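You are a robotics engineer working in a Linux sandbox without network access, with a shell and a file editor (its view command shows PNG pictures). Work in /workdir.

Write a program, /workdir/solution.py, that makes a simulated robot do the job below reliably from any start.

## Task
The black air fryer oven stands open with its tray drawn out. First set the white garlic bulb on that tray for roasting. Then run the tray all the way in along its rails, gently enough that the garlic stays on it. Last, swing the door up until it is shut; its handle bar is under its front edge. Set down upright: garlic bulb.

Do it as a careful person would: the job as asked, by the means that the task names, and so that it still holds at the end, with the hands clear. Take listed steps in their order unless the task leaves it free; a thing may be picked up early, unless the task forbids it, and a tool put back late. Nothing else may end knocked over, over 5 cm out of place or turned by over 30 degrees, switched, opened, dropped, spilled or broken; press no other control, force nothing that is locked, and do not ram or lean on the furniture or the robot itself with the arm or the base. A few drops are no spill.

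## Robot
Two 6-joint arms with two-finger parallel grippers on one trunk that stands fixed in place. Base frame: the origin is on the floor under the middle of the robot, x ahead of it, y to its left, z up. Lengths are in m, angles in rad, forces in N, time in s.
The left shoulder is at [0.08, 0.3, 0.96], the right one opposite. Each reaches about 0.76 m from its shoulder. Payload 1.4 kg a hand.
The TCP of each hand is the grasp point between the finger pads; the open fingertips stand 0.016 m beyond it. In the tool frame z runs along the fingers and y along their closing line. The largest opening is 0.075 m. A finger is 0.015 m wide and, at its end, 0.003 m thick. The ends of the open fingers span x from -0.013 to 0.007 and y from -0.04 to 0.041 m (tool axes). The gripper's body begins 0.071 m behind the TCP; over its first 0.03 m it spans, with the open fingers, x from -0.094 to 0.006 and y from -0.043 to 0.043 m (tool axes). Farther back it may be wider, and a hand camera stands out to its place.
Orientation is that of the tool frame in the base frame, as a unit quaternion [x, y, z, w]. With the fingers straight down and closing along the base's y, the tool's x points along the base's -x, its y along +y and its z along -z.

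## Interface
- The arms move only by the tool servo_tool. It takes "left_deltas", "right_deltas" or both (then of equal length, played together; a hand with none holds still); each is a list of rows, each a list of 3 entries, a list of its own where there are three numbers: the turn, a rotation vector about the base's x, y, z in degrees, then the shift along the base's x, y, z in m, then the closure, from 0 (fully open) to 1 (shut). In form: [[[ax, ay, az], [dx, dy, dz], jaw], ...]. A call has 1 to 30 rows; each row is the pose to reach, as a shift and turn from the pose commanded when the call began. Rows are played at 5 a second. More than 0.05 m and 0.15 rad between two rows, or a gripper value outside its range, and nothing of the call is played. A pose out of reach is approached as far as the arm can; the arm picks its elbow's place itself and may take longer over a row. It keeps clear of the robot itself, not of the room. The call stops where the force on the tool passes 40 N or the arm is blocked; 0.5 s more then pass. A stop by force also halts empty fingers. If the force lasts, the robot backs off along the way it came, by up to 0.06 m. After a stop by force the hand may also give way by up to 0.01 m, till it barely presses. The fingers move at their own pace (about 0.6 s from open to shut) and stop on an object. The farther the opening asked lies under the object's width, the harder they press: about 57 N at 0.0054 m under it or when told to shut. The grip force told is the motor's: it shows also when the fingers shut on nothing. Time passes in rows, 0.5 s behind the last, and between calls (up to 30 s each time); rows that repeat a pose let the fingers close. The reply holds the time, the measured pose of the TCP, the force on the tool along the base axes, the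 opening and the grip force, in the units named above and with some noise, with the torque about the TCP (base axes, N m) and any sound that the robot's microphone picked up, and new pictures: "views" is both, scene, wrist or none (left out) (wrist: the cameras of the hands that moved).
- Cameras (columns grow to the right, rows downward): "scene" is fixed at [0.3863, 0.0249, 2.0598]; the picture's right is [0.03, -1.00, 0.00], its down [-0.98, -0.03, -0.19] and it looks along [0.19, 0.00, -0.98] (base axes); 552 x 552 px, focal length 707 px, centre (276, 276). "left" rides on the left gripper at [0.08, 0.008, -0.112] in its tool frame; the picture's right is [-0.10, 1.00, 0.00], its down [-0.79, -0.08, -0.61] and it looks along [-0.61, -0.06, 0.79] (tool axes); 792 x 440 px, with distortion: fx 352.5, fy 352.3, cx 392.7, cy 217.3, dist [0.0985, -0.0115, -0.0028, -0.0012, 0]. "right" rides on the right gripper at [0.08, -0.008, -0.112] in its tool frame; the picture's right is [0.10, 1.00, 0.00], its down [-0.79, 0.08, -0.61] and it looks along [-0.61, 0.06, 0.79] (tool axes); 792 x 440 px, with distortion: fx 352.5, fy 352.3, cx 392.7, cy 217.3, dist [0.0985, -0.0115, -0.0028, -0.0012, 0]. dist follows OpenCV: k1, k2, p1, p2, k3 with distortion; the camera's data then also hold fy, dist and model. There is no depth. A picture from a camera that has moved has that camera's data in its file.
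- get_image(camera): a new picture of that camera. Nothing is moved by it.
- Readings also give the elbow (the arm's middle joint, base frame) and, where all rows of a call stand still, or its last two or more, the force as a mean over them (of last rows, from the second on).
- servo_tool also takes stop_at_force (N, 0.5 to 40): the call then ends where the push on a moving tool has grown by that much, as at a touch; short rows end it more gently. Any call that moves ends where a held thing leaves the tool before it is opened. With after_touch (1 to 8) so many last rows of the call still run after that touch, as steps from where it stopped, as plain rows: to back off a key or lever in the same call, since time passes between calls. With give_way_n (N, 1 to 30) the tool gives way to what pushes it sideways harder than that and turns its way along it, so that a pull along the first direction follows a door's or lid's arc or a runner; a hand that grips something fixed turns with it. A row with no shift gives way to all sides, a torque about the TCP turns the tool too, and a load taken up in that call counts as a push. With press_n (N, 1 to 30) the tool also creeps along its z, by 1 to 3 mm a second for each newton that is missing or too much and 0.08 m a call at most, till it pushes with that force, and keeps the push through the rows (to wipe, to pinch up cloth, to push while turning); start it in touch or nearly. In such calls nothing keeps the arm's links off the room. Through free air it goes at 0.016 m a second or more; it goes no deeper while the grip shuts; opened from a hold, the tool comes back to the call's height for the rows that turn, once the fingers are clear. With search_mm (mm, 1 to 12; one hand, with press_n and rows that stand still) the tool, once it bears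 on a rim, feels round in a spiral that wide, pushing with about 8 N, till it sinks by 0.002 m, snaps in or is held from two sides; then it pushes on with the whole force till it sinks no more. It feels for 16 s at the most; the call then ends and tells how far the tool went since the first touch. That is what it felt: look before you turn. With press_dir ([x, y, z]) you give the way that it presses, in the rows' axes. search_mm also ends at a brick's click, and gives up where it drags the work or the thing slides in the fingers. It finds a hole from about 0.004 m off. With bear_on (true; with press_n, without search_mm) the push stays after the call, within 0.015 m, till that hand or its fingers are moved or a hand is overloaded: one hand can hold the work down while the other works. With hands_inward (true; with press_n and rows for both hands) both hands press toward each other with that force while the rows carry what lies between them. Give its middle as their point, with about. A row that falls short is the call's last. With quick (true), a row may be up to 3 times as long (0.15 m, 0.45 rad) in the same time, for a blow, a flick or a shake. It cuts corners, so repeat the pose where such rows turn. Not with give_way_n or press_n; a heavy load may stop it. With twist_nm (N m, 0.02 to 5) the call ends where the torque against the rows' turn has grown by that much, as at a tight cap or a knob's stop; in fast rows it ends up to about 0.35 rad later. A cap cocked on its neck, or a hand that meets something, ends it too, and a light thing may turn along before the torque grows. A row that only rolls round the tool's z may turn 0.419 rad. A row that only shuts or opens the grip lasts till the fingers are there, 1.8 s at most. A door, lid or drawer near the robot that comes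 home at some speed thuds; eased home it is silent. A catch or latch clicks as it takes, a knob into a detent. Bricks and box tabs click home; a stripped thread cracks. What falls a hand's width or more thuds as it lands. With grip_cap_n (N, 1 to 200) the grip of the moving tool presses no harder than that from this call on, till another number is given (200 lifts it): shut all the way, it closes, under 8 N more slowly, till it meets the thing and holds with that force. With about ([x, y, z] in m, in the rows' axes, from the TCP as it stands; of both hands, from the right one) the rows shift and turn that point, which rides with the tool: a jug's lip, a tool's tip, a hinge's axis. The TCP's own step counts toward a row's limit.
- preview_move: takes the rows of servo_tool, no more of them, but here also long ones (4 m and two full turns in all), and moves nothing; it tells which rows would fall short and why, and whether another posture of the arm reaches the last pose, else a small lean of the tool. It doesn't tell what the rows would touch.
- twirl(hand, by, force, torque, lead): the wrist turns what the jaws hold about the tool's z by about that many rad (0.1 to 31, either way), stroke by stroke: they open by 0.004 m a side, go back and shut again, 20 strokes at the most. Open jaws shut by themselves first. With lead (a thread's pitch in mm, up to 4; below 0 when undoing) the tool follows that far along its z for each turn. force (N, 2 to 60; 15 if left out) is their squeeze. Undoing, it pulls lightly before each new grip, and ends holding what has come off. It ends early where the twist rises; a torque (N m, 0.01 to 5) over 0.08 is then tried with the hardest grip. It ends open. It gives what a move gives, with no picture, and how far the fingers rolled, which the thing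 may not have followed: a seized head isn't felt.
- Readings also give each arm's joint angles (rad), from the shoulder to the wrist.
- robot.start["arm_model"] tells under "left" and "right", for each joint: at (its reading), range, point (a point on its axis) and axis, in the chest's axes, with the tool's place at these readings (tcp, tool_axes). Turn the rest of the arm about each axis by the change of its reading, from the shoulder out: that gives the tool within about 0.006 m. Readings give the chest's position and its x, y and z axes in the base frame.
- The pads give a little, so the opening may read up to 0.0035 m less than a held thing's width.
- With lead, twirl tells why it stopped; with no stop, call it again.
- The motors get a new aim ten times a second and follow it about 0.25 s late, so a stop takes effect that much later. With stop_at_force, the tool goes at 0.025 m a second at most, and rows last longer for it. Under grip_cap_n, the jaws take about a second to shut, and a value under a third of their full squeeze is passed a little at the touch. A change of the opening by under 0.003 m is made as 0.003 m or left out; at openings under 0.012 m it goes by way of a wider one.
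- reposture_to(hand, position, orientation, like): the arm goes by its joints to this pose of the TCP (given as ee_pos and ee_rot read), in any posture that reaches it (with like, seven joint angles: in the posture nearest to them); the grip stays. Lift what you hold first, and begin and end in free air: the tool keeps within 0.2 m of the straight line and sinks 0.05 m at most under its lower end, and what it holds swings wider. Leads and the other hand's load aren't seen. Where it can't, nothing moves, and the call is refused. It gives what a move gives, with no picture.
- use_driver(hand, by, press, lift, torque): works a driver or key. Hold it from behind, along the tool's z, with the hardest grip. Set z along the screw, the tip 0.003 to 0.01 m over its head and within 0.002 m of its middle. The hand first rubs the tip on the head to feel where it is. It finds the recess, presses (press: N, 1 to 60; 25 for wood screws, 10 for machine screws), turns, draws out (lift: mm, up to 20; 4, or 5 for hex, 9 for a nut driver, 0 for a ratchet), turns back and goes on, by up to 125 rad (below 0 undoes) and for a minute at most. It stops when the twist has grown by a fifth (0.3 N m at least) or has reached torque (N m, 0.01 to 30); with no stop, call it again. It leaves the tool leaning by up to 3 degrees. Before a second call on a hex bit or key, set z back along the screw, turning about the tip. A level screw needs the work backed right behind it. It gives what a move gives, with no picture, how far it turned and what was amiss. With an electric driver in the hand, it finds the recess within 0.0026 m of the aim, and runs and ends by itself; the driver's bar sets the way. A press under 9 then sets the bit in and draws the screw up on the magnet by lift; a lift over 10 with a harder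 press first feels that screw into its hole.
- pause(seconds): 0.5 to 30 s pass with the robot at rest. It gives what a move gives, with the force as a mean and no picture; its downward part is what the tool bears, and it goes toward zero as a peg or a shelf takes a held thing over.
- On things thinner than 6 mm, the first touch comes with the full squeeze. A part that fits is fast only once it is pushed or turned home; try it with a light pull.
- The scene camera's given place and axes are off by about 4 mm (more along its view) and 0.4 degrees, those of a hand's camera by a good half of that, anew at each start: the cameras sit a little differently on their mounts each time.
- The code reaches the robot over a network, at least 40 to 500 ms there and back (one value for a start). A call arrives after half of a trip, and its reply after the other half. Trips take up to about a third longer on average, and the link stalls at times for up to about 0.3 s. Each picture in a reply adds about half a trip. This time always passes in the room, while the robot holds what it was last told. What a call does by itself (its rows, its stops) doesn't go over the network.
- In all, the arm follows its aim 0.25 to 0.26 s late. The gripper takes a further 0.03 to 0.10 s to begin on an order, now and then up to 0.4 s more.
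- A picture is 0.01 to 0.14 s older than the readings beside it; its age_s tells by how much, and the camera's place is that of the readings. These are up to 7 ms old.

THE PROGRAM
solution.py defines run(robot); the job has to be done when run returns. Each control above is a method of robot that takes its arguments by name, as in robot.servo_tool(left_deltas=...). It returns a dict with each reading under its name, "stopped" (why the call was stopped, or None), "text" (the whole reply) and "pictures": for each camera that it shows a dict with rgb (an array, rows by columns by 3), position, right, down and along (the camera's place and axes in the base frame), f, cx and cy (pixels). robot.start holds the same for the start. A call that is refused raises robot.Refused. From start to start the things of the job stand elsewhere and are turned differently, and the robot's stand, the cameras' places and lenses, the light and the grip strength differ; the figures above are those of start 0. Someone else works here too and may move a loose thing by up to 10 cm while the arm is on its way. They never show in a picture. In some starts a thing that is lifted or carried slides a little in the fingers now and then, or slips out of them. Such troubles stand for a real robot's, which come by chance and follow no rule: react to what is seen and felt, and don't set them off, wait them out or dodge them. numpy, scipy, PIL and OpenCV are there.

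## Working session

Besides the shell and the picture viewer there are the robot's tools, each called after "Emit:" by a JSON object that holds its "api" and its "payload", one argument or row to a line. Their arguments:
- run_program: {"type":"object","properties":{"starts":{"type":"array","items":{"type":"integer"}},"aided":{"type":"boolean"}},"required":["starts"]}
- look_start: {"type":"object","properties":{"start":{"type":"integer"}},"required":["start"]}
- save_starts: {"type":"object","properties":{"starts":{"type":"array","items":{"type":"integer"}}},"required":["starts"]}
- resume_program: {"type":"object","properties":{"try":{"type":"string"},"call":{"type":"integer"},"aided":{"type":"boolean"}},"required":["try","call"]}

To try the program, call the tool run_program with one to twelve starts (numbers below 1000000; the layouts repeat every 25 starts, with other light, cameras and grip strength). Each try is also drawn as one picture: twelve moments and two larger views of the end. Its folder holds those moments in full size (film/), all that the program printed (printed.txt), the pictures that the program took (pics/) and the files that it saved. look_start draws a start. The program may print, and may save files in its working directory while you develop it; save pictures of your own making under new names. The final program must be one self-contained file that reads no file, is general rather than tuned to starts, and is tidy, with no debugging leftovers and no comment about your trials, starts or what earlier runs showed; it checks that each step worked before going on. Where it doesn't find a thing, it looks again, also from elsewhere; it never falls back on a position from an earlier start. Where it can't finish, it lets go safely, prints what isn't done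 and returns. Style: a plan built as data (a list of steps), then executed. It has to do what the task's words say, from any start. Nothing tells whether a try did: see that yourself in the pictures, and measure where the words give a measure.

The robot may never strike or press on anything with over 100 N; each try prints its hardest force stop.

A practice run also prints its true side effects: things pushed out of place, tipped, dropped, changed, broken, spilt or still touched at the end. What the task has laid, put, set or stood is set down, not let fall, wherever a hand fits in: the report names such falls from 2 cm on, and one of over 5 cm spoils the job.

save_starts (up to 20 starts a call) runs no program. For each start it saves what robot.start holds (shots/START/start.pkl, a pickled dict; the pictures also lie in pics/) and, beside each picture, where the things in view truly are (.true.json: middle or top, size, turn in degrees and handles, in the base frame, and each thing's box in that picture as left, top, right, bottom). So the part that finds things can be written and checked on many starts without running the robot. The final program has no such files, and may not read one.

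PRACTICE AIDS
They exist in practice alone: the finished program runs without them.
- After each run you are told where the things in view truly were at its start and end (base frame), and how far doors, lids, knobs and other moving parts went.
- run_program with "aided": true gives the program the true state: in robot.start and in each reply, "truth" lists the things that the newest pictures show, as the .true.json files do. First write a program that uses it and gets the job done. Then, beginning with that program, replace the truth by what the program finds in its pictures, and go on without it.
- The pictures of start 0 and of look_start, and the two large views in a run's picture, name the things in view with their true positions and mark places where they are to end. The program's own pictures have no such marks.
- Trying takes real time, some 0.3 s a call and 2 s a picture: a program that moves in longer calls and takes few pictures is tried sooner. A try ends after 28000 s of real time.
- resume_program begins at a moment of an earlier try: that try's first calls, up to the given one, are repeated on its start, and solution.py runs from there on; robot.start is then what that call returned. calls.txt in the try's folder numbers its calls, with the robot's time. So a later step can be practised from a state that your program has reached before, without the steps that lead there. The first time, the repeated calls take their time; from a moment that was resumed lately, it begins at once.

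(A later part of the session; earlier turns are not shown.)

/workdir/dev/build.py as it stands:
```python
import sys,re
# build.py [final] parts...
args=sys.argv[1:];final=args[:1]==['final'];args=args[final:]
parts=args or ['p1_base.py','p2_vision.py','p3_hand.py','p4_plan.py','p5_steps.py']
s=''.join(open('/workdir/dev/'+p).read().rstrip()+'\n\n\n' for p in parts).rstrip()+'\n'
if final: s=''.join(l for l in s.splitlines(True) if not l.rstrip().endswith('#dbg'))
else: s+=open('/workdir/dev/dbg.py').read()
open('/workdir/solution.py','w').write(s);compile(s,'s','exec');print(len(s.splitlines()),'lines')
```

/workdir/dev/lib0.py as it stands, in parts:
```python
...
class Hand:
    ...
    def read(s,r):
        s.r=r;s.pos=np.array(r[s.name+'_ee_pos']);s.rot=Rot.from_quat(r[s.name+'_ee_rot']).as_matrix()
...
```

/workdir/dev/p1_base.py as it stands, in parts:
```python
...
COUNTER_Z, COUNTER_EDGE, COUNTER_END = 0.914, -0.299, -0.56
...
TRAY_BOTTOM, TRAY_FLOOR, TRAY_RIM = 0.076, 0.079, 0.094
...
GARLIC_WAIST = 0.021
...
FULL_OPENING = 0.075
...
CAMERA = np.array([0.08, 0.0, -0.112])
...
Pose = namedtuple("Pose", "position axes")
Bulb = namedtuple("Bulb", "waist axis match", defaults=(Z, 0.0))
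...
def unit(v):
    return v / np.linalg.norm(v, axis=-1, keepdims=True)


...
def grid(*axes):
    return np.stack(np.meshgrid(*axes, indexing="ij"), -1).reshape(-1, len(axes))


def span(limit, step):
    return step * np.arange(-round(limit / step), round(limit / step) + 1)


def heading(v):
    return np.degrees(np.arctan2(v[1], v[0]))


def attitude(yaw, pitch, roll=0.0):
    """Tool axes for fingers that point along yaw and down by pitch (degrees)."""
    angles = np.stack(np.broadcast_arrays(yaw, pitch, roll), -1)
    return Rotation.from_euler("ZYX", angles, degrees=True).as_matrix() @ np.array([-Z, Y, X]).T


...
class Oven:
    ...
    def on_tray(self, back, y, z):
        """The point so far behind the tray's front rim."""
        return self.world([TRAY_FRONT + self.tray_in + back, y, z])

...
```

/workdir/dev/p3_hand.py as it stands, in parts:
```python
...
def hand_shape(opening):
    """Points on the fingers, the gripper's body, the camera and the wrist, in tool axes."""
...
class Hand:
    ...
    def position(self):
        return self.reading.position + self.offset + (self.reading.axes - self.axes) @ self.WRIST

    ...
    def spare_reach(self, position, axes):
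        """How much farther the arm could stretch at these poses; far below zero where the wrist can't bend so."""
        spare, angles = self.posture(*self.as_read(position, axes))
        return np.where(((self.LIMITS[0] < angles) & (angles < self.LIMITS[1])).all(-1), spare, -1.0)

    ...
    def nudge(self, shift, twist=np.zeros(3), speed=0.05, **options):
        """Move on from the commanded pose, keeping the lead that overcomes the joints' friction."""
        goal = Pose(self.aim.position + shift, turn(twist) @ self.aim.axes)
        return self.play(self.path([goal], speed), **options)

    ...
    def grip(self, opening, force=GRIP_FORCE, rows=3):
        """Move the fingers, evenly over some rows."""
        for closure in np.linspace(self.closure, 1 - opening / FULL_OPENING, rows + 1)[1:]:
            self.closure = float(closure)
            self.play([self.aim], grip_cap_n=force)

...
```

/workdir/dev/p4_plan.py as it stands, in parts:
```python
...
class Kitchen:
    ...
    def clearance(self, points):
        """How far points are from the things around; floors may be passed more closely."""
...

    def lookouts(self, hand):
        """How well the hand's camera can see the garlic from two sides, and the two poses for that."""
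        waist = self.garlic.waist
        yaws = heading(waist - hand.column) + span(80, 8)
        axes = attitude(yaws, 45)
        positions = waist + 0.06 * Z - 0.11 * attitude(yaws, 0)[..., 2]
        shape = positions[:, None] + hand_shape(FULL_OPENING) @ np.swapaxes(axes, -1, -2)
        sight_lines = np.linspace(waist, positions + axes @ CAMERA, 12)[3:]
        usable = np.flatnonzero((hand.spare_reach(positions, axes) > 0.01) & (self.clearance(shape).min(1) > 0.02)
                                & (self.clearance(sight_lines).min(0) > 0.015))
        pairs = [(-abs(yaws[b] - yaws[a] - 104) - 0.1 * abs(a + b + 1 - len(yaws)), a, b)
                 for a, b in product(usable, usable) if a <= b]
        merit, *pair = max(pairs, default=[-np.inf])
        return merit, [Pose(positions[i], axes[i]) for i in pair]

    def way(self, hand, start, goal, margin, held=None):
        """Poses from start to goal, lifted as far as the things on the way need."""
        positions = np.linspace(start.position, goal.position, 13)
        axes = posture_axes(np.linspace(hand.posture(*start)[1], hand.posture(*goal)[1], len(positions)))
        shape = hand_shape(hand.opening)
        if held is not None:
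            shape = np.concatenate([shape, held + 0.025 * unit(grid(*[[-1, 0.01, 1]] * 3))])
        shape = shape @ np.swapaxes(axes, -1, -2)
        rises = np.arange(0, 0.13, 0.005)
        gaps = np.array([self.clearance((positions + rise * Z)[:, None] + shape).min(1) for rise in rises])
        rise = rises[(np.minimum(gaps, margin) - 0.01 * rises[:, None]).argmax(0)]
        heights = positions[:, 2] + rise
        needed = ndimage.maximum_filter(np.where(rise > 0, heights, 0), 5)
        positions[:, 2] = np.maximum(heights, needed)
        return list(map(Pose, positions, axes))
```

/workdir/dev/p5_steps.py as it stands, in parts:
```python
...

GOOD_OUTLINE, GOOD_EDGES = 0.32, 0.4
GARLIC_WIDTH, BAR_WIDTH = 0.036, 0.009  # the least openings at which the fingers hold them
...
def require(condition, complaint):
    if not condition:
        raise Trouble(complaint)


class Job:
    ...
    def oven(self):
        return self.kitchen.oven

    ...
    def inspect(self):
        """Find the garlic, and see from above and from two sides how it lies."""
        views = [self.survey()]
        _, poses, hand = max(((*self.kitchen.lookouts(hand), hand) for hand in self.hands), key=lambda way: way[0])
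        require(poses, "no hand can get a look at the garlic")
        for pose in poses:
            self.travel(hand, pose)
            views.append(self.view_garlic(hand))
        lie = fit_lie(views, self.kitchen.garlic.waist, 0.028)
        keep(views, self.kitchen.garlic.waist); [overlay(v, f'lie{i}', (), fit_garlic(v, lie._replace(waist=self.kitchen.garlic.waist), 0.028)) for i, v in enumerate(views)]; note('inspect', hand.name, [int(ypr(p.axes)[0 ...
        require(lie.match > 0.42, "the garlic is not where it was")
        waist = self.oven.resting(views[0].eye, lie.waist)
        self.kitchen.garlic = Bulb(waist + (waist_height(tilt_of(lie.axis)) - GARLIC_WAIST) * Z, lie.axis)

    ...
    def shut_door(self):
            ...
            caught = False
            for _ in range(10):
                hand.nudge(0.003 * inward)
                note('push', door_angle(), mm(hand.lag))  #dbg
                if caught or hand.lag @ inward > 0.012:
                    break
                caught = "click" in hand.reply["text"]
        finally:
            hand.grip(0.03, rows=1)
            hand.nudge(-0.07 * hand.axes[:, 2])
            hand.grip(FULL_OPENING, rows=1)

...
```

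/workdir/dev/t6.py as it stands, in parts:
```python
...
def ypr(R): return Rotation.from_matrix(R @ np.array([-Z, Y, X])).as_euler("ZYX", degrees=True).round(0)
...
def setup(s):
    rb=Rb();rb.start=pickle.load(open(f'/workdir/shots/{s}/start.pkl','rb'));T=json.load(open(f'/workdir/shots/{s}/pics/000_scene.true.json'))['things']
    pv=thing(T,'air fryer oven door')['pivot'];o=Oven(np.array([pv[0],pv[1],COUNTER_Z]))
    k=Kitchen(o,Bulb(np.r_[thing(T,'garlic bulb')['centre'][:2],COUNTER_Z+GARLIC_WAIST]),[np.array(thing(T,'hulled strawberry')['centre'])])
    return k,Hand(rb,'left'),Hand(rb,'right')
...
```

```bash
cd /workdir/dev; cat p2_vision.py dbg.py
```

```text
# ---------------------------------------------------------------- pictures

def sample(image, pixels):
    return ndimage.map_coordinates(image, [pixels[..., 1], pixels[..., 0]], order=1)


def gradient(image, blur):
    return [ndimage.gaussian_filter(image, blur, order=order) * blur for order in ((0, 1), (1, 0))]


def whiteness(rgb):
    """High on the garlic; low on the yellow stone and on everything dark."""
    return rgb[..., 2] - 0.55 * rgb[..., 1]


def yellowness(rgb):
    return np.log((rgb[..., 1] + 8) / (rgb[..., 2] + 8))


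def redness(rgb):
    return np.log((rgb[..., 0] + 8) / (rgb[..., 1] + 8))


class View:
    """A picture with its camera."""

    def __init__(self, picture):
        self.rgb = np.asarray(picture["rgb"], np.float32)
        self.grey = np.log(self.rgb.mean(2) + 20)
        self.eye = np.array(picture["position"], float)
        axes = np.array([picture[key] for key in ("right", "down", "along")]).T
        self.axes = Rotation.from_matrix(axes).as_matrix()
        self.focal = np.array([picture["f"], picture.get("fy", picture["f"])])
        self.centre = np.array([picture["cx"], picture["cy"]])
        self.lens = np.array(picture.get("dist", np.zeros(5)), float)
        self.free = np.ones(self.grey.shape, np.float32)

    def project(self, points):
        local = (np.asarray(points) - self.eye) @ self.axes
        depth = np.maximum(local[..., 2], 1e-3)
        x, y = local[..., 0] / depth, local[..., 1] / depth
        r = np.minimum(x * x + y * y, 3.0)
        k1, k2, p1, p2, k3 = self.lens
        gain = 1 + r * (k1 + r * (k2 + r * k3))
        bent = [x * gain + 2 * p1 * x * y + p2 * (r + 2 * x * x),
                y * gain + 2 * p2 * x * y + p1 * (r + 2 * y * y)]
        return np.stack(bent, -1) * self.focal + self.centre

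    def rays(self, pixels):
        flat = (np.reshape(pixels, (-1, 1, 2)) - self.centre) / self.focal
        flat = cv2.undistortPoints(flat, np.eye(3), self.lens).reshape(-1, 2)
        return unit(np.c_[flat, np.ones(len(flat))]) @ self.axes.T

    def hide(self, points, margin=9):
        """Leave the convex outline of these points out of all fits."""
        pixels = np.clip(self.project(points), -5000, 5000).astype(np.int32)
        outline = cv2.convexHull(pixels)
        cv2.fillConvexPoly(self.free, outline, 0.0)
        cv2.polylines(self.free, [outline], True, 0.0, 2 * margin)

    def move(self, rotation, about, shift):
        self.axes = rotation @ self.axes
        self.eye = about + rotation @ (self.eye - about) + shift


class Plan:
    """The scene picture redrawn from straight above, true to scale at one height."""
    STEP = 0.002

    def __init__(self, view, height):
        self.xs = np.arange(0.3, 1.05, self.STEP)
        self.ys = np.arange(-0.7, 0.65, self.STEP)
        self.points = grid(self.xs, self.ys, [height]).reshape(len(self.xs), -1, 3)
        pixels = view.project(self.points).astype(np.float32)
        self.rgb = cv2.remap(view.rgb, pixels, None, cv2.INTER_LINEAR, borderMode=cv2.BORDER_REPLICATE)
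        self.seen = sample(view.free, pixels) > 0.5


def edge_pieces(view, edges):
    """Straight edges (end, end, weight) cut into the pieces that the picture shows, six points each."""
    points, tangents, weights = [], [], []
    for a, b, weight in edges:
        pieces = max(1, round(np.linalg.norm(b - a) / 0.03))
        for piece in a + (np.arange(6 * pieces) + 0.5).reshape(-1, 6, 1) / (6 * pieces) * (b - a):
            pixels = view.project(piece)
            if sample(view.free, pixels).min() > 0.5:
                points.append(piece)
                tangents.append(unit(view.project(piece + 1e-3 * unit(b - a)) - pixels))
                weights.append(weight / pieces)
    return np.array(points), np.array(tangents), np.array(weights)


def align_edges(view, edges, reach, step):
    """The shift, within reach, that lays the edges on the picture, and how well they then match."""
    points, tangents, weights = edge_pieces(view, edges)
    shift, limits = np.zeros(3), np.asarray(reach, float)
    if len(points) < 4:
        return shift, 0.0
    pixels_per_metre = view.focal[0] / np.linalg.norm(points - view.eye, axis=-1).mean()
    for _ in range(3):
        du, dv = (slope * view.free for slope in gradient(view.grey, max(1.0, 0.7 * step * pixels_per_metre)))
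        shifts = shift + grid(*[span(limit, step) for limit in limits])
        pixels = view.project(points + shifts[:, None, None])
        across = sample(du, pixels) * tangents[..., 1] - sample(dv, pixels) * tangents[..., 0]
        match = np.abs((across / (np.abs(across) + 0.06)).mean(2)) @ weights / weights.sum()
        best = np.argmax(match - 0.03 * (shifts ** 2).sum(1) / np.max(reach) ** 2)
        shift, limits, step = shifts[best], 1.6 * step * (limits > 0), 0.4 * step
    return shift, match[best]


def finger_edges(opening):
    """The edges of both fingers that their own camera sees, in tool axes."""
    edges = []
    for side in (-1, 1):
        for line in FINGER_LINES:
            points = (np.array(line) + opening / 2 * Y) * [1, side, 1]
            edges += [(a, b, 1.0) for a, b in zip(points, points[1:])]
    return edges


def tube_edges(a, b, radius, eye, weight):
    side = radius * unit(np.cross(b - a, a - eye))
    return [(a + side, b + side, weight), (a - side, b - side, weight)]


def handle_edges(oven, eye):
    ends = (-BAR_HALF_LENGTH, BAR_HALF_LENGTH)
    edges = tube_edges(*(oven.on_door(BAR_ALONG, 0.85 * y, BAR_OUT) for y in ends), BAR_RADIUS, eye, 2.0)
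    for y in ends:
        post = (oven.on_door(BAR_ALONG, y, out) for out in (DOOR_OUTER + 0.006, BAR_OUT - 0.008))
        edges += tube_edges(*post, BAR_RADIUS, eye, 1.0)
    return edges


def door_end_edges(oven, eye):
    corners = [oven.on_door(DOOR_LENGTH, side * DOOR_HALF_WIDTH, out)
               for side, out in ((-1, DOOR_INNER), (1, DOOR_INNER), (1, DOOR_OUTER), (-1, DOOR_OUTER))]
    return [(corners[i - 1], corners[i], weight) for i, weight in enumerate((0.5, 1.5, 0.5, 1.5))]


def tray_front_edges(oven, eye):
    corners = [oven.on_tray(0.005, side * TRAY_HALF_WIDTH, z)
               for side, z in ((-1, TRAY_RIM), (1, TRAY_RIM), (1, TRAY_BOTTOM), (-1, TRAY_BOTTOM))]
    return [(corners[i - 1], corners[i], weight) for i, weight in enumerate((0.5, 1.0, 0.5, 1.0))]


def door_plan_edges(oven):
    """The edges of the open door and of its window that show from above."""
    def at(along, y):
        return oven.on_door(along, y, DOOR_INNER)
    edges = []
    for top, half in ((DOOR_LENGTH, DOOR_HALF_WIDTH), (WINDOW_TOP, WINDOW_HALF_WIDTH)):
        edges.append((at(top, -half), at(top, half), 2.0))
        edges += [(at(0.15, y), at(top, y), 1.0) for y in (-half, half)]
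    return edges


def find_oven(view):
    """The open oven in the scene picture, or None."""
    plan = Plan(view, COUNTER_Z + 0.055)
    red = ndimage.uniform_filter(plan.rgb[..., 0], 3)
    dark = np.clip(0.65 - red / np.percentile(red[plan.seen], 75), -0.3, 0.3)
    dark = (dark * plan.seen)[::2, ::2].astype(np.float32)
    offsets = grid(span(0.3, 2 * plan.STEP), span(0.3, 2 * plan.STEP), [0.0])
    side = round(np.sqrt(len(offsets)))
    candidates = []
    for yaw in np.radians(span(24, 3)):
        x, y, _ = (offsets @ turn(yaw * Z)).T
        x, y = x + DOOR_LENGTH * np.sin(DOOR_OPEN), np.abs(y) - DOOR_HALF_WIDTH
        depth = np.minimum(x, -y)
        kernel = (np.sign(depth) * (np.abs(depth) < 0.028) * (x < 0.2)).reshape(side, side)
        match = cv2.filter2D(dark, -1, kernel.astype(np.float32), borderType=cv2.BORDER_CONSTANT)
        x, y, _ = plan.points[::2, ::2][np.unravel_index(match.argmax(), match.shape)]
        candidates.append((match.max(), yaw, np.array([x, y, COUNTER_Z])))
    _, rough_yaw, origin = max(candidates, key=lambda c: c[0])
    front = Oven(origin, rough_yaw).world(-0.22 * X)
    best, best_match = None, 0.2
    for yaw in rough_yaw + np.radians(span(4, 0.5)):
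        oven = Oven(front + 0.22 * turn(yaw * Z) @ X, yaw)
        shift, match = align_edges(view, door_plan_edges(oven), (0.016, 0.016, 0), 0.002)
        if match > best_match:
            best, best_match = Oven(oven.origin + shift, yaw), match
    return best


def room_tilt(view, oven, doubt):
    """The turn that lays the picture's straight lines along the room's axes or, near the door, along the door's."""
    grey = (255 * (view.rgb.mean(2) / 255) ** 0.7).astype(np.uint8)
    lines = cv2.createLineSegmentDetector().detect(grey)[0]
    a, b = np.reshape([] if lines is None else lines, (-1, 2, 2)).astype(float).transpose(1, 0, 2)
    length = np.linalg.norm(b - a, axis=1)
    keep = (length > 22) & (sample(view.free, (3 * a + b) / 4) * sample(view.free, (a + 3 * b) / 4) > 0.5)
    if keep.sum() < 6:
        return np.zeros(3)
    a, b, weight = view.rays(a[keep]), view.rays(b[keep]), np.minimum(length[keep] - 20, 120) / 40
    normals = unit(np.cross(a, b))
    door = oven.on_door(*grid(np.linspace(0, DOOR_LENGTH, 20), span(DOOR_HALF_WIDTH, 0.015), [0, 0.02, 0.04]).T)
    off_door = (unit(a + b) @ unit(door - view.eye).T).max(1) < np.cos(2 * doubt)
    directions = np.c_[oven.axes, oven.axes @ turn(-oven.door * Y)]
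    barred = np.outer(off_door, [0, 0, 0, 1, 1, 1])

    def misfit(vectors):
        return (np.abs(normals @ np.swapaxes(turn(vectors), -1, -2) @ directions) + barred).min(-1)

    tilts = grid(*[span(3 * doubt, doubt / 4)] * 3)
    votes = np.exp(-(misfit(tilts) / 0.015) ** 2) @ weight
    best = tilts[np.argmax(votes - 0.5 * (tilts ** 2).sum(1) / doubt ** 2)]
    for width in (0.02, 0.01):
        def residuals(v):
            return np.r_[np.sqrt(weight) * np.tanh(misfit(v) / width), 0.5 * v / doubt]
        best = least_squares(residuals, best).x
    return best


def garlic_outline(view, waist, axis):
    """Points along the garlic's outline in the picture, with their outward normals."""
    u = unit(np.cross(axis, [0.3, 0.9, 0.1]))
    angles = np.linspace(0, 2 * np.pi, 24, endpoint=False)
    circle = np.outer(np.cos(angles), u) + np.outer(np.sin(angles), np.cross(axis, u))
    radii, heights = GARLIC_RINGS.T[:, :, None, None]
    rings = view.project(waist + radii * circle + (heights - GARLIC_WAIST) * axis).astype(np.float32)
    body, stem = (cv2.convexHull(part.reshape(-1, 2)).reshape(-1, 2) for part in (rings[:4], rings[3:]))
    spacing = cv2.arcLength(body, True) / 70
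    points, normals = [], []
    for hull, other in ((body, stem), (stem, body)):
        sides = np.roll(hull, -1, 0) - hull
        ends = np.cumsum(np.linalg.norm(sides, axis=1))
        walked = np.arange(spacing / 2, ends[-1], spacing)
        index = np.searchsorted(ends, walked)
        along = unit(sides[index])
        on_hull = hull[index] + sides[index] - along * (ends[index] - walked)[:, None]
        outward = along[:, ::-1] * [1, -1]
        outer = [cv2.pointPolygonTest(other, tuple(p), False) < 0 for p in (on_hull + outward).tolist()]
        points.append(on_hull[outer])
        normals.append(outward[outer])
    return np.concatenate(points), np.concatenate(normals)


def outline_matcher(view, blur):
    """Rates outlines by how much paler than stone, or lighter than shade, they are inside."""
    hidden = ndimage.binary_dilation(ndimage.uniform_filter(redness(view.rgb), 3) > 0.8, iterations=4)
    slopes = [gradient(image, blur) for image in (yellowness(view.rgb), -np.log(view.rgb[..., 2] + 10))]

    def match(points, normals):
        yellower, darker = (sample(du, points) * normals[:, 0] + sample(dv, points) * normals[:, 1]
                            for du, dv in slopes)
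        step = np.maximum(yellower, 0.2 * darker - 0.01 * blur) * (1 - sample(hidden.view(np.uint8), points))
        return (step / (np.abs(step) + 0.035)).mean(-1)
    return match


def place_outlines(view, near, reach, axes):
    """For each way that the garlic might lie, about where near a place it best fits the picture."""
    matcher = outline_matcher(view, 2.5)
    distance = np.linalg.norm(near - view.eye)
    middle = view.project(near)
    slides = grid(*[span(reach / distance * view.focal[0], 3.0)] * 2)
    scales = np.exp(span(min(reach / distance, 0.2), 0.05))
    bulbs = []
    for axis in axes:
        points, normals = garlic_outline(view, near, axis)
        match = np.array([matcher(middle + scale * (points[::2] - middle) + slides[:, None], normals[::2])
                          for scale in scales])
        scale, slide = np.unravel_index(match.argmax(), match.shape)
        waist = view.eye + view.rays(middle + slides[slide])[0] * distance / scales[scale]
        bulbs.append(Bulb(waist, axis, match.max()))
    return bulbs


def polish(view, bulbs):
    """These poses of the garlic, each shifted till its outline fits best."""
    matcher = outline_matcher(view, 1.5)
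    polished = []
    for bulb in bulbs:
        result = minimize(lambda shift: -matcher(*garlic_outline(view, bulb.waist + 0.002 * shift, bulb.axis)),
                          np.zeros(3), method="Nelder-Mead",
                          options={"initial_simplex": np.eye(4, 3), "xatol": 0.1, "fatol": 2e-3, "maxfev": 80})
        polished.append(Bulb(bulb.waist + 0.002 * result.x, bulb.axis, -result.fun))
    return polished


def fit_garlic(view, expected, reach):
    """The garlic in a picture, within reach of where it is expected."""
    return polish(view, place_outlines(view, expected.waist, reach, [expected.axis]))[0]


def fit_lie(views, near, reach):
    """How the garlic lies, from pictures taken from different sides; where, by the first of them."""
    axes = np.vstack([Z, tipped_axis(*grid(np.arange(0, 360, 10), GARLIC_TILTS).T)])
    rough = [place_outlines(view, near, reach, axes) for view in views]
    ranked = np.argsort([-sum(bulb.match for bulb in bulbs) for bulbs in zip(*rough)])
    fits = [polish(view, [bulbs[i] for i in {0, *ranked[:12]}]) for view, bulbs in zip(views, rough)]
    lies = [bulbs[0]._replace(match=np.prod([max(bulb.match, 0) for bulb in bulbs]) ** (1 / len(views)))
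            for bulbs in zip(*fits)]
    note('lies', [(int(tilt_of(b.axis).round()), int(heading(b.axis).round()), round(float(b.match), 3)) for b in sorted(lies, key=lambda b: -b.match)[:4] + lies[:1]])  #dbg
    return max(lies, key=lambda bulb: bulb.match + 0.015 * (bulb.axis[2] == 1))


def find_garlic(view, oven):
    """The garlic, seen from above on the oven or on the counter to its right, or None."""
    plan = Plan(view, COUNTER_Z + GARLIC_WAIST)
    offsets = grid(span(0.04, plan.STEP), span(0.04, plan.STEP))
    radius, angle = np.hypot(*offsets.T), np.arctan2(*offsets.T)
    side = round(np.sqrt(len(offsets)))

    def mean(image, where):
        return cv2.filter2D(image, -1, (where / where.sum()).reshape(side, side).astype(np.float32))

    white, yellow = whiteness(plan.rgb), yellowness(plan.rgb)
    contrasts = []
    for direction in np.radians(np.arange(0, 360, 45)):
        sector = np.cos(angle - direction) > np.cos(np.pi / 8)
        contrasts.append(mean(white, sector & (radius > 0.006) & (radius < 0.022))
                         - mean(white, sector & (radius > 0.03) & (radius < 0.04)))
    pale = np.clip((np.percentile(yellow[plan.seen], 75) - mean(yellow, radius < 0.02)) / 0.15, 0, 1)
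    x, y, _ = np.moveaxis(oven.local(plan.points), -1, 0)
    allowed = plan.seen & (y < DOOR_HALF_WIDTH) & (x > -0.32) & ((x < 0.1) | (y < -0.25))
    match = np.sort(contrasts, 0)[1:5].mean(0) / np.percentile(plan.rgb[plan.seen][:, 1], 75) * pale * allowed
    if match.max() < 0.12:
        return None
    rough = plan.points[np.unravel_index(match.argmax(), match.shape)]
    found = fit_garlic(view, Bulb(oven.resting(view.eye, rough)), 0.01)
    return found._replace(waist=oven.resting(view.eye, found.waist))


def find_berries(view):
    """Where red fruit lies on the counter."""
    plan = Plan(view, COUNTER_Z + 0.018)
    red = ndimage.binary_opening((redness(plan.rgb) > 0.9) & plan.seen, iterations=3)
    labels, count = ndimage.label(red)
    return [plan.points[labels == label].mean(0) for label in range(1, count + 1)]

# ---- development only
import pickle as _pickle
np.set_printoptions(precision=4, suppress=True, linewidth=200)
_LOG = []
_TXT = open("notes.txt", "w")
def note(*a):
    print(f"[{len(_LOG)-1}]", *[(x.round(4) if isinstance(x, np.ndarray) else round(float(x), 3) if isinstance(x, float) else x) for x in a], file=_TXT, flush=True)
def mm(v):
    return (np.asarray(v) * 1000).round(1)
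def ypr(R):
    return Rotation.from_matrix(R @ np.array([-Z, Y, X])).as_euler("ZYX", degrees=True).round(1)
def overlay(view, name, edges=(), bulb=None):
    im = (255 * (view.rgb / 255) ** .8).astype("uint8").copy()
    for a, b, _ in edges:
        cv2.polylines(im, [(view.project(np.linspace(a, b, 8)) * 16).astype(np.int32)], False, (0, 255, 0), 1, cv2.LINE_AA, 4)
    if bulb is not None:
        for q in garlic_outline(view, bulb.waist, bulb.axis)[0]:
            cv2.circle(im, tuple((q * 16).astype(int).tolist()), 12, (0, 255, 0), -1, cv2.LINE_AA, 4)
    if im.shape[1] > 600:
        im = im[::-1, ::-1]
    cv2.imwrite(f"ov_{len(_LOG)-1:03d}_{name}.jpg", im[..., ::-1])
def keep(views, waist):
    _pickle.dump(([dict(v.__dict__, rgb=v.rgb.astype("uint8"), grey=None, free=v.free > .5) for v in views], waist), open(f"lie_{len(_LOG)-1:03d}.pkl", "wb"))
class Spy:
    def __init__(self, robot):
        self._r = robot; self.Refused = robot.Refused; self.start = robot.start; _LOG.append(("start", {}, robot.start)); self.truth = robot.start.get("truth")
    def __getattr__(self, name):
        def call(**kw):
            r = getattr(self._r, name)(**kw)
            if "heard" in r["text"]: print("  HEARD", [l for l in r["text"].split("\n") if "heard" in l], file=_TXT)
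            _LOG.append((name, kw, r))
            if r.get("truth"): self.truth = r["truth"]
            for h in ("left", "right"):
                if h + "_deltas" in kw:
                    extra = [l for l in r["text"].split("\n") if not l.startswith(("left", "right", "chest", "time", "truth", "stop"))]
                    rows = kw[h + "_deltas"]
                    print(f"    c{len(_LOG)-1} {h[0]} t{r['time']} n{len(rows)} d{mm(rows[-1][1])} j{rows[-1][2]:.2f} -> {mm(r[h+'_ee_pos'])} F{r[h+'_wrist_force']} w{r[h+'_gripper_width']} g{r[h+'_grip_force']} {(r['stopped'] or '')[:90]} {str(extra)[:300] if extra else ''}", file=_TXT, flush=True)
            return r
        return call
def true_of(robot, name):
    if name == "garlic":
        return [(t["centre"], t["tilt"]) for t in robot.truth or () if t["name"] == "garlic bulb"]
    return [t["now"] for t in robot.truth or () if t["name"] == "air fryer oven " + name and "now" in t]
_run = run
def run(robot):
    try:
        _run(Spy(robot))
    finally:
        _pickle.dump(_LOG, open("log.pkl", "wb"))
```

```bash
cd /workdir/dev; cat t6.py | head -60; ls ../runs 2>/dev/null | tail -5; ls /workdir
```

```text
import pickle,json,sys,time
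def note(*a): print(*a)
exec(''.join(open('/workdir/dev/'+p).read()+'\n' for p in ['p1_base.py','p2_vision.py','p3_hand.py','p4_plan.py']))
np.set_printoptions(precision=3,suppress=True,linewidth=170)
def thing(T,n): return [x for x in T if x['name']==n][0]
def ypr(R): return Rotation.from_matrix(R @ np.array([-Z, Y, X])).as_euler("ZYX", degrees=True).round(0)
class Rb: pass
def setup(s):
    rb=Rb();rb.start=pickle.load(open(f'/workdir/shots/{s}/start.pkl','rb'));T=json.load(open(f'/workdir/shots/{s}/pics/000_scene.true.json'))['things']
    pv=thing(T,'air fryer oven door')['pivot'];o=Oven(np.array([pv[0],pv[1],COUNTER_Z]))
    k=Kitchen(o,Bulb(np.r_[thing(T,'garlic bulb')['centre'][:2],COUNTER_Z+GARLIC_WAIST]),[np.array(thing(T,'hulled strawberry')['centre'])])
    return k,Hand(rb,'left'),Hand(rb,'right')
def lie(t,h): t,h=np.radians([t,h]);return np.array([np.sin(t)*np.cos(h),np.sin(t)*np.sin(h),np.cos(t)])
def chain(k,L,R,n=6):
    t=time.time();out=''
    for leg in range(n):
        c=k.next_carry((L,R),L,R)
        if c.goal is None: return out+' NONE'
        w=c.goal.waist;tl=tilt_of(c.goal.axis)
        out+=f' | {c.hand.name[0]} {c.room*1000:.0f} {ypr(c.pick_axes)[:2].astype(int).tolist()} h{c.hold[2]*1000:.0f}>{(k.oven.local(w)[:2]*1000).round().astype(int).tolist()}{ypr(c.put_axes)[:2].astype(int).tolist()} t{tl:.0f}'+(f'@{heading(c.goal.axis):.0f}' if tl>33 else '')
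        rest=0 if tl<33 else 60 if tl<75 else 123
        k.garlic=Bulb(w,lie(rest,heading(c.goal.axis)))
        if w[2]>0.98 or c.room<-0.005: break
    return out+f' {time.time()-t:.0f}s'
if __name__=='__main__':
  for s in range(25):
    k,L,R=setup(s);print(s,chain(k,L,R))
016_start35
016_start36
016_start37
016_start38
016_start39
dev
pics
runs
shots
solution.py
start0
```

```bash
cd /workdir/dev; python3 - <<'E'
s=open('p4_plan.py').read()
old=s[s.index("    def lookouts(self, hand):"):s.index("    def way(self")]
new='''    def lookouts(self, hand):
        """How well the hand's camera can see the garlic from two sides, and the two poses for that."""
        waist = self.garlic.waist
        back, yaw = grid([0, 0.02, 0.04], span(80, 8)).T
        axes = attitude(heading(waist - hand.column) + yaw, 45 - 250 * back)
        positions = waist + 0.06 * Z - (0.11 + back)[:, None] * unit(axes[..., 2] * [1, 1, 0])
        shape = positions[:, None] + hand_shape(FULL_OPENING) @ np.swapaxes(axes, -1, -2)
        sight_lines = np.linspace(waist, positions + axes @ CAMERA, 12)[3:]
        usable = np.flatnonzero((hand.spare_reach(positions, axes) > 0.01) & (self.clearance(shape).min(1) > 0.02)
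                                & (self.clearance(sight_lines).min(0) > 0.015))
        pairs = [(-abs(yaw[b] - yaw[a] - 104) - 0.1 * abs(yaw[a] + yaw[b]) / 8 - 250 * (back[a] + back[b]), a, b)
                 for a, b in product(usable, usable) if yaw[a] <= yaw[b]]
        merit, *pair = max(pairs, default=[-np.inf])
        return merit, [Pose(positions[i], axes[i]) for i in pair]

'''
open('p4_plan.py','w').write(s.replace(old,new))
E
cat > t10.py <<'E'
exec(open('/workdir/dev/t6.py').read().split("if __name__")[0])
def d(k,L,R):
    m,p,h=max(((*k.lookouts(h),h) for h in (L,R)),key=lambda w:w[0])
    return h.name[0]+str([ypr(q.axes)[:2].astype(int).tolist() for q in p])
for s in (0,3,11,13,16,19,22):
    k,L,R=setup(s);print(s,'start',d(k,L,R))
    for off in (0,-0.015):
        L.offset=R.offset=np.array([off,0,0])
        for back,y in ((0.052,0),(0.095,0),(0.095,-0.1),(0.12,-0.1),(0.095,0.1)):
            k.garlic=Bulb(k.oven.on_tray(back,y,TRAY_FLOOR)+GARLIC_WAIST*Z);print('   ',off,back,y,d(k,L,R))
E
python3 t10.py
```

```text
0 start r[[-32, 40], [40, 45]]
    0 0.052 0 l[[-52, 35], [28, 35]]
    0 0.095 0 l[[-43, 35], [21, 35]]
    0 0.095 -0.1 l[[-43, 35], [5, 35]]
    0 0.12 -0.1 l[[-35, 35], [-3, 35]]
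    0 0.095 0.1 l[[-35, 35], [29, 35]]
    -0.015 0.052 0 l[[-44, 35], [20, 35]]
    -0.015 0.095 0 l[[-35, 35], [13, 35]]
    -0.015 0.095 -0.1 l[[-35, 35], [5, 35]]
    -0.015 0.12 -0.1 l[[-35, 35], [-3, 35]]
    -0.015 0.095 0.1 l[[-35, 35], [29, 35]]
3 start r[[1, 45], [57, 45]]
    0 0.052 0 l[[-48, 40], [16, 40]]
    0 0.095 0 l[[-39, 35], [9, 35]]
    0 0.095 -0.1 l[[-39, 35], [-7, 35]]
    0 0.12 -0.1 l[[-30, 35], [-14, 35]]
    0 0.095 0.1 l[[-39, 35], [25, 35]]
    -0.015 0.052 0 l[[-48, 35], [16, 35]]
    -0.015 0.095 0 l[[-39, 35], [9, 35]]
    -0.015 0.095 -0.1 l[[-39, 35], [-7, 35]]
    -0.015 0.12 -0.1 l[[-22, 35], [-22, 35]]
    -0.015 0.095 0.1 l[[-31, 35], [25, 35]]
11 start r[[-16, 45], [56, 45]]
    0 0.052 0 l[[-58, 40], [22, 40]]
    0 0.095 0 l[[-48, 40], [16, 40]]
    0 0.095 -0.1 l[[-57, 35], [7, 35]]
    0 0.12 -0.1 l[[-48, 35], [0, 35]]
    0 0.095 0.1 l[[-47, 35], [33, 35]]
    -0.015 0.052 0 l[[-58, 35], [22, 35]]
    -0.015 0.095 0 l[[-48, 35], [16, 35]]
    -0.015 0.095 -0.1 l[[-49, 35], [-1, 35]]
    -0.015 0.12 -0.1 l[[-48, 35], [0, 35]]
    -0.015 0.095 0.1 l[[-47, 35], [33, 35]]
13 start r[[-20, 45], [68, 45]]
    0 0.052 0 l[[-66, 35], [14, 35]]
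    0 0.095 0 l[[-57, 35], [7, 35]]
    0 0.095 -0.1 r[[-12, 35], [52, 35]]
    0 0.12 -0.1 r[[-13, 35], [51, 35]]
    0 0.095 0.1 l[[-48, 40], [16, 40]]
    -0.015 0.052 0 l[[-58, 35], [6, 40]]
    -0.015 0.095 0 l[[-49, 35], [-1, 35]]
    -0.015 0.095 -0.1 r[[-12, 35], [52, 35]]
    -0.015 0.12 -0.1 r[[-5, 35], [43, 35]]
    -0.015 0.095 0.1 l[[-48, 35], [16, 35]]
16 start r[[-40, 45], [32, 45]]
    0 0.052 0 l[[-58, 40], [22, 40]]
    0 0.095 0 l[[-48, 40], [16, 40]]
    0 0.095 -0.1 l[[-57, 35], [7, 35]]
    0 0.12 -0.1 l[[-48, 35], [0, 35]]
    0 0.095 0.1 l[[-47, 35], [33, 35]]
    -0.015 0.052 0 l[[-58, 35], [22, 35]]
    -0.015 0.095 0 l[[-48, 35], [16, 35]]
    -0.015 0.095 -0.1 l[[-49, 35], [-1, 35]]
    -0.015 0.12 -0.1 l[[-48, 35], [0, 35]]
    -0.015 0.095 0.1 l[[-47, 35], [33, 35]]
19 start r[[-18, 35], [38, 40]]
    0 0.052 0 l[[-52, 35], [28, 35]]
    0 0.095 0 l[[-43, 35], [21, 35]]
    0 0.095 -0.1 l[[-43, 35], [5, 35]]
    0 0.12 -0.1 l[[-35, 35], [-3, 35]]
    0 0.095 0.1 l[[-35, 35], [29, 35]]
    -0.015 0.052 0 l[[-44, 35], [20, 35]]
    -0.015 0.095 0 l[[-35, 35], [13, 35]]
    -0.015 0.095 -0.1 l[[-35, 35], [5, 35]]
    -0.015 0.12 -0.1 l[[-35, 35], [-3, 35]]
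    -0.015 0.095 0.1 l[[-35, 35], [29, 35]]
22 start r[[-38, 40], [10, 45]]
    0 0.052 0 l[[-52, 35], [28, 35]]
    0 0.095 0 l[[-43, 35], [21, 35]]
    0 0.095 -0.1 l[[-43, 35], [5, 35]]
    0 0.12 -0.1 l[[-35, 35], [-3, 35]]
    0 0.095 0.1 l[[-35, 35], [29, 35]]
    -0.015 0.052 0 l[[-44, 35], [20, 35]]
    -0.015 0.095 0 l[[-35, 35], [13, 35]]
    -0.015 0.095 -0.1 l[[-35, 35], [5, 35]]
    -0.015 0.12 -0.1 l[[-35, 35], [-3, 35]]
    -0.015 0.095 0.1 l[[-35, 35], [29, 35]]
```

```bash
cd /workdir/dev; python3 - <<'E'
s=open('p5_steps.py').read()
s=s.replace('''            hand.grip(0.03, rows=1)
            hand.nudge(-0.07 * hand.axes[:, 2])
''','''            hand.grip(FULL_OPENING if hand.position[2] > COUNTER_Z + 0.1 else 0.03)
            hand.nudge(-0.07 * hand.axes[:, 2])
''')
s=s.replace('require(lie.match > 0.42, "the garlic is not where it was")','require(lie.match > GOOD_LIE, "the garlic is not where it was")')
s=s.replace('GOOD_OUTLINE, GOOD_EDGES = 0.32, 0.4','GOOD_OUTLINE, GOOD_LIE, GOOD_EDGES = 0.32, 0.47, 0.4')
open('p5_steps.py','w').write(s)
E
python3 build.py; grep -h inspect ../01[56]_start*/notes.txt | cut -c1-170 | head -50
```

```text
1268 linesgrep: ../01[56]_start*/notes.txt: No such file or directory
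```

Emit:
{"api": "run_program", "payload": {
  "starts": [36,32,41,38,44,28],
  "aided": true
}}

```text
start 36: the program ran to its end; ended at 186 s after 93 calls; force stops 0; side effects: none; picture: runs/017_start36/film.png
truly, at the start (base frame, m): garlic bulb middle [0.62, -0.141, 0.943], turned -139.0 degrees; air fryer oven tray top [0.695, 0.12, 0.993], turned -90.0 degrees; air fryer oven tray middle [0.695, 0.12, 0.993], slid to 0.17 (shut 0.0, open 0.17); air fryer oven door middle [0.592, 0.12, 0.948], turned to 81.8 degrees (shut 0.0, open 88.0); fruit tartlet middle [0.48, 0.35, 0.933]; hulled strawberry middle [0.511, -0.33, 0.932], turned -180.0 degrees; snack tray middle [0.535, 0.38, 0.925], turned -176.0 degrees; fruit tartlet middle [0.5, 0.45, 0.933]; fruit tartlet middle [0.55, 0.38, 0.933]; fruit tartlet middle [0.58, 0.301, 0.932]; fruit tartlet middle [0.58, 0.46, 0.933]; utensil top drawer middle [0.694, 0.377, 0.743], slid to 0.0 (shut 0.0, open 0.432); can drawer middle [0.694, -0.16, 0.746], slid to 0.0 (shut 0.0, open 0.432)
truly, at the end (base frame, m): air fryer oven door middle [0.719, 0.12, 1.066], turned to 0.0 degrees (shut 0.0, open 88.0); fruit tartlet middle [0.48, 0.35, 0.933]; hulled strawberry middle [0.511, -0.33, 0.932], turned -180.0 degrees; snack tray middle [0.535, 0.38, 0.925], turned -176.0 degrees; fruit tartlet middle [0.55, 0.38, 0.933]; fruit tartlet middle [0.58, 0.3, 0.933]; fruit tartlet middle [0.5, 0.45, 0.933]; fruit tartlet middle [0.58, 0.46, 0.933]; air fryer oven dial middle [0.719, 0.21, 1.245], turned to 0.0 degrees (shut 0.0, open 270.0)
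truly, parts that move: air fryer oven tray slides from 0 (shut) to 170 (open) mm: 170 at the start, -0 to 170 on the way, 0 at the end; air fryer oven door turns from 0 (shut) to 88 (open) degrees: 81.8 at the start, -0 to 81.9 on the way, 0 at the end; utensil top drawer slides from 0 (shut) to 432 (open) mm: 0 at the start, 0 to 0 on the way, 0 at the end; can drawer slides from 0 (shut) to 432 (open) mm: 0 at the start, 0 to 0 on the way, 0 at the end; air fryer oven dial turns from 0 (shut) to 270 (open) degrees: 0 at the start, 0 to 0 on the way, 0 at the end
Done.

start 32: the program ran to its end; ended at 388 s after 174 calls; force stops 0; side effects: none; picture: runs/017_start32/film.png
truly, at the start (base frame, m): garlic bulb middle [0.62, -0.114, 0.943], turned -53.0 degrees; air fryer oven tray top [0.745, 0.12, 0.993], turned -90.0 degrees; air fryer oven tray middle [0.745, 0.12, 0.993], slid to 0.17 (shut 0.0, open 0.17); air fryer oven door middle [0.642, 0.12, 0.948], turned to 81.8 degrees (shut 0.0, open 88.0); fruit tartlet middle [0.53, 0.35, 0.933]; hulled strawberry middle [0.66, -0.33, 0.932], turned -180.0 degrees; fruit tartlet middle [0.55, 0.45, 0.933]; snack tray middle [0.585, 0.38, 0.925], turned -176.0 degrees; fruit tartlet middle [0.6, 0.38, 0.933]; fruit tartlet middle [0.63, 0.301, 0.932]; fruit tartlet middle [0.63, 0.46, 0.933]; can drawer middle [0.744, -0.16, 0.746], slid to 0.0 (shut 0.0, open 0.432)
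truly, at the end (base frame, m): air fryer oven tray middle [0.915, 0.12, 0.993], slid to 0.0 (shut 0.0, open 0.17); air fryer oven door middle [0.769, 0.12, 1.066], turned to 0.0 degrees (shut 0.0, open 88.0); fruit tartlet middle [0.53, 0.35, 0.933]; fruit tartlet middle [0.55, 0.45, 0.933]; snack tray middle [0.585, 0.38, 0.925], turned -176.0 degrees; fruit tartlet middle [0.6, 0.38, 0.933]; fruit tartlet middle [0.63, 0.3, 0.933]; hulled strawberry middle [0.66, -0.33, 0.932], turned -180.0 degrees; fruit tartlet middle [0.63, 0.46, 0.933]
truly, parts that move: air fryer oven tray slides from 0 (shut) to 170 (open) mm: 170 at the start, -0 to 170 on the way, 0 at the end; air fryer oven door turns from 0 (shut) to 88 (open) degrees: 81.8 at the start, 0 to 81.9 on the way, 0 at the end; can drawer slides from 0 (shut) to 432 (open) mm: 0 at the start, 0 to 0 on the way, 0 at the end; air fryer oven dial turns from 0 (shut) to 270 (open) degrees: 0 at the start, 0 to 0 on the way, 0 at the end; utensil top drawer slides from 0 (shut) to 432 (open) mm: 0 at the start, 0 to 0 on the way, 0 at the end
Trying to set the garlic upright on the tray: the garlic slipped from the fingers.
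Trying to set the garlic upright on the tray: the garlic slipped from the fingers.
Done.

start 41: the program ran to its end; ended at 209 s after 102 calls; force stops 0; side effects: none; picture: runs/017_start41/film.png
truly, at the start (base frame, m): garlic bulb middle [0.631, -0.217, 0.943], turned -24.0 degrees; air fryer oven tray top [0.695, 0.12, 0.993], turned -90.0 degrees; air fryer oven tray middle [0.695, 0.12, 0.993], slid to 0.17 (shut 0.0, open 0.17); air fryer oven door middle [0.592, 0.12, 0.948], turned to 81.8 degrees (shut 0.0, open 88.0); hulled strawberry middle [0.487, -0.33, 0.932], turned -180.0 degrees; snack tray middle [0.535, 0.38, 0.925], turned -176.0 degrees; fruit tartlet middle [0.58, 0.301, 0.932]; utensil top drawer middle [0.694, 0.377, 0.743], slid to 0.0 (shut 0.0, open 0.432); can drawer middle [0.694, -0.16, 0.746], slid to 0.0 (shut 0.0, open 0.432)
truly, at the end (base frame, m): air fryer oven door middle [0.718, 0.12, 1.066], turned to 0.1 degrees (shut 0.0, open 88.0); hulled strawberry middle [0.487, -0.33, 0.932], turned -180.0 degrees; snack tray middle [0.535, 0.38, 0.925], turned -176.0 degrees; fruit tartlet middle [0.58, 0.3, 0.933]; air fryer oven dial middle [0.719, 0.21, 1.245], turned to 0.0 degrees (shut 0.0, open 270.0)
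truly, parts that move: air fryer oven tray slides from 0 (shut) to 170 (open) mm: 170 at the start, -0 to 170 on the way, 0 at the end; air fryer oven door turns from 0 (shut) to 88 (open) degrees: 81.8 at the start, 0.1 to 81.9 on the way, 0.1 at the end; utensil top drawer slides from 0 (shut) to 432 (open) mm: 0 at the start, 0 to 0 on the way, 0 at the end; can drawer slides from 0 (shut) to 432 (open) mm: 0 at the start, 0 to 0 on the way, 0 at the end; air fryer oven dial turns from 0 (shut) to 270 (open) degrees: 0 at the start, 0 to 0 on the way, 0 at the end
Trying to set the garlic upright on the tray: the garlic is not where it was.
Done.

start 38: the program ran to its end; ended at 184 s after 80 calls; force stops 0; side effects: none; picture: runs/017_start38/film.png
truly, at the start (base frame, m): garlic bulb middle [0.528, -0.202, 0.943], turned 167.0 degrees; air fryer oven tray top [0.695, 0.02, 0.993], turned -90.0 degrees; air fryer oven tray middle [0.695, 0.02, 0.993], slid to 0.17 (shut 0.0, open 0.17); air fryer oven door middle [0.592, 0.02, 0.948], turned to 81.8 degrees (shut 0.0, open 88.0); fruit tartlet middle [0.48, 0.25, 0.933]; fruit tartlet middle [0.5, 0.35, 0.933]; hulled strawberry middle [0.496, -0.43, 0.932], turned -180.0 degrees; snack tray middle [0.535, 0.28, 0.925], turned -176.0 degrees; fruit tartlet middle [0.55, 0.28, 0.933]; fruit tartlet middle [0.58, 0.36, 0.933]; fruit tartlet middle [0.58, 0.201, 0.932]; can drawer middle [0.694, -0.26, 0.746], slid to 0.0 (shut 0.0, open 0.432); utensil top drawer middle [0.694, 0.277, 0.743], slid to 0.0 (shut 0.0, open 0.432)
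truly, at the end (base frame, m): air fryer oven door middle [0.719, 0.02, 1.066], turned to 0.0 degrees (shut 0.0, open 88.0); fruit tartlet middle [0.48, 0.25, 0.933]; fruit tartlet middle [0.5, 0.35, 0.933]; snack tray middle [0.535, 0.28, 0.925], turned -176.0 degrees; fruit tartlet middle [0.55, 0.28, 0.933]; hulled strawberry middle [0.496, -0.43, 0.932], turned -180.0 degrees; fruit tartlet middle [0.58, 0.36, 0.933]; fruit tartlet middle [0.58, 0.2, 0.933]
truly, parts that move: air fryer oven tray slides from 0 (shut) to 170 (open) mm: 170 at the start, -0 to 170 on the way, 0 at the end; air fryer oven door turns from 0 (shut) to 88 (open) degrees: 81.8 at the start, -0 to 81.9 on the way, 0 at the end; can drawer slides from 0 (shut) to 432 (open) mm: 0 at the start, 0 to 0 on the way, 0 at the end; utensil top drawer slides from 0 (shut) to 432 (open) mm: 0 at the start, 0 to 0 on the way, 0 at the end; air fryer oven dial turns from 0 (shut) to 270 (open) degrees: 0 at the start, 0 to 0 on the way, 0 at the end
Trying to set the garlic upright on the tray: the garlic is not where it was.
Done.

start 44: the program ran to its end; ended at 504 s after 165 calls; force stops 0; side effects: none; picture: runs/017_start44/film.png
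truly, at the start (base frame, m): garlic bulb middle [0.745, -0.131, 0.943], turned -63.0 degrees; air fryer oven tray top [0.745, 0.17, 0.993], turned -90.0 degrees; air fryer oven tray middle [0.745, 0.17, 0.993], slid to 0.17 (shut 0.0, open 0.17); air fryer oven door middle [0.642, 0.17, 0.948], turned to 81.8 degrees (shut 0.0, open 88.0); fruit tartlet middle [0.53, 0.4, 0.933]; hulled strawberry middle [0.625, -0.198, 0.932], turned -180.0 degrees; snack tray middle [0.585, 0.43, 0.925], turned -176.0 degrees; fruit tartlet middle [0.55, 0.5, 0.933]; fruit tartlet middle [0.6, 0.43, 0.933]; fruit tartlet middle [0.63, 0.351, 0.932]; fruit tartlet middle [0.63, 0.51, 0.933]; can drawer middle [0.744, -0.11, 0.746], slid to 0.0 (shut 0.0, open 0.432)
truly, at the end (base frame, m): garlic bulb middle [0.802, -0.162, 0.943], turned -59.0 degrees; air fryer oven tray top [0.745, 0.17, 0.993], turned -90.0 degrees; air fryer oven tray middle [0.745, 0.17, 0.993], slid to 0.17 (shut 0.0, open 0.17); air fryer oven door middle [0.642, 0.17, 0.948], turned to 81.8 degrees (shut 0.0, open 88.0); fruit tartlet middle [0.53, 0.4, 0.933]; hulled strawberry middle [0.625, -0.198, 0.932], turned -180.0 degrees; snack tray middle [0.585, 0.43, 0.925], turned -176.0 degrees; fruit tartlet middle [0.63, 0.351, 0.932]; fruit tartlet middle [0.6, 0.43, 0.933]; fruit tartlet middle [0.55, 0.5, 0.933]; fruit tartlet middle [0.63, 0.51, 0.933]
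truly, parts that move: air fryer oven tray slides from 0 (shut) to 170 (open) mm: 170 at the start, 170 to 170 on the way, 170 at the end; air fryer oven door turns from 0 (shut) to 88 (open) degrees: 81.8 at the start, 81.8 to 81.8 on the way, 81.8 at the end; can drawer slides from 0 (shut) to 432 (open) mm: 0 at the start, 0 to 0 on the way, 0 at the end
Trying to set the garlic upright on the tray: the garlic is not where it was.
Trying to set the garlic upright on the tray: no way to take the garlic was found.
Trying to set the garlic upright on the tray: no way to take the garlic was found.
Trying to set the garlic upright on the tray: no way to take the garlic was found.
Trying to set the garlic upright on the tray: no way to take the garlic was found.
Trying to set the garlic upright on the tray: no way to take the garlic was found.
Trying to set the garlic upright on the tray: no way to take the garlic was found.
Trying to set the garlic upright on the tray: no way to take the garlic was found.
Trying to set the garlic upright on the tray: no way to take the garlic was found.
Trying to set the garlic upright on the tray: no way to take the garlic was found.
Trying to set the garlic upright on the tray: no way to take the garlic was found.
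Trying to set the garlic upright on the tray: no way to take the garlic was found.
Trying to set the garlic upright on the tray: no way to take the garlic was found.
Trying to set the garlic upright on the tray: no way to take the garlic was found.
Not done: set the garlic upright on the tray; run the tray all the way in; swing the door shut

start 28: the program ran to its end; ended at 188 s after 82 calls; force stops 0; side effects: none; picture: runs/017_start28/film.png
truly, at the start (base frame, m): garlic bulb middle [0.654, -0.121, 0.943], turned -79.0 degrees; air fryer oven tray top [0.745, 0.12, 0.993], turned -90.0 degrees; air fryer oven tray middle [0.745, 0.12, 0.993], slid to 0.17 (shut 0.0, open 0.17); air fryer oven door middle [0.642, 0.12, 0.948], turned to 81.8 degrees (shut 0.0, open 88.0); fruit tartlet middle [0.53, 0.35, 0.933]; fruit tartlet middle [0.55, 0.45, 0.933]; snack tray middle [0.585, 0.38, 0.925], turned -176.0 degrees; fruit tartlet middle [0.6, 0.38, 0.933]; fruit tartlet middle [0.63, 0.301, 0.932]; hulled strawberry middle [0.728, -0.33, 0.932], turned -180.0 degrees; fruit tartlet middle [0.63, 0.46, 0.933]; can drawer middle [0.744, -0.16, 0.746], slid to 0.0 (shut 0.0, open 0.432)
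truly, at the end (base frame, m): air fryer oven door middle [0.768, 0.12, 1.066], turned to 0.1 degrees (shut 0.0, open 88.0); fruit tartlet middle [0.53, 0.35, 0.933]; snack tray middle [0.585, 0.38, 0.925], turned -176.0 degrees; fruit tartlet middle [0.55, 0.45, 0.933]; fruit tartlet middle [0.6, 0.38, 0.933]; fruit tartlet middle [0.63, 0.3, 0.933]; fruit tartlet middle [0.63, 0.46, 0.933]; hulled strawberry middle [0.728, -0.33, 0.932], turned -180.0 degrees
truly, parts that move: air fryer oven tray slides from 0 (shut) to 170 (open) mm: 170 at the start, -0 to 170 on the way, 0 at the end; air fryer oven door turns from 0 (shut) to 88 (open) degrees: 81.8 at the start, 0.1 to 81.9 on the way, 0.1 at the end; can drawer slides from 0 (shut) to 432 (open) mm: 0 at the start, 0 to 0 on the way, 0 at the end; air fryer oven dial turns from 0 (shut) to 270 (open) degrees: 0 at the start, 0 to 0 on the way, 0 at the end; utensil top drawer slides from 0 (shut) to 432 (open) mm: 0 at the start, 0 to 0 on the way, 0 at the end
Trying to set the garlic upright on the tray: the garlic is not where it was.
Done.
```

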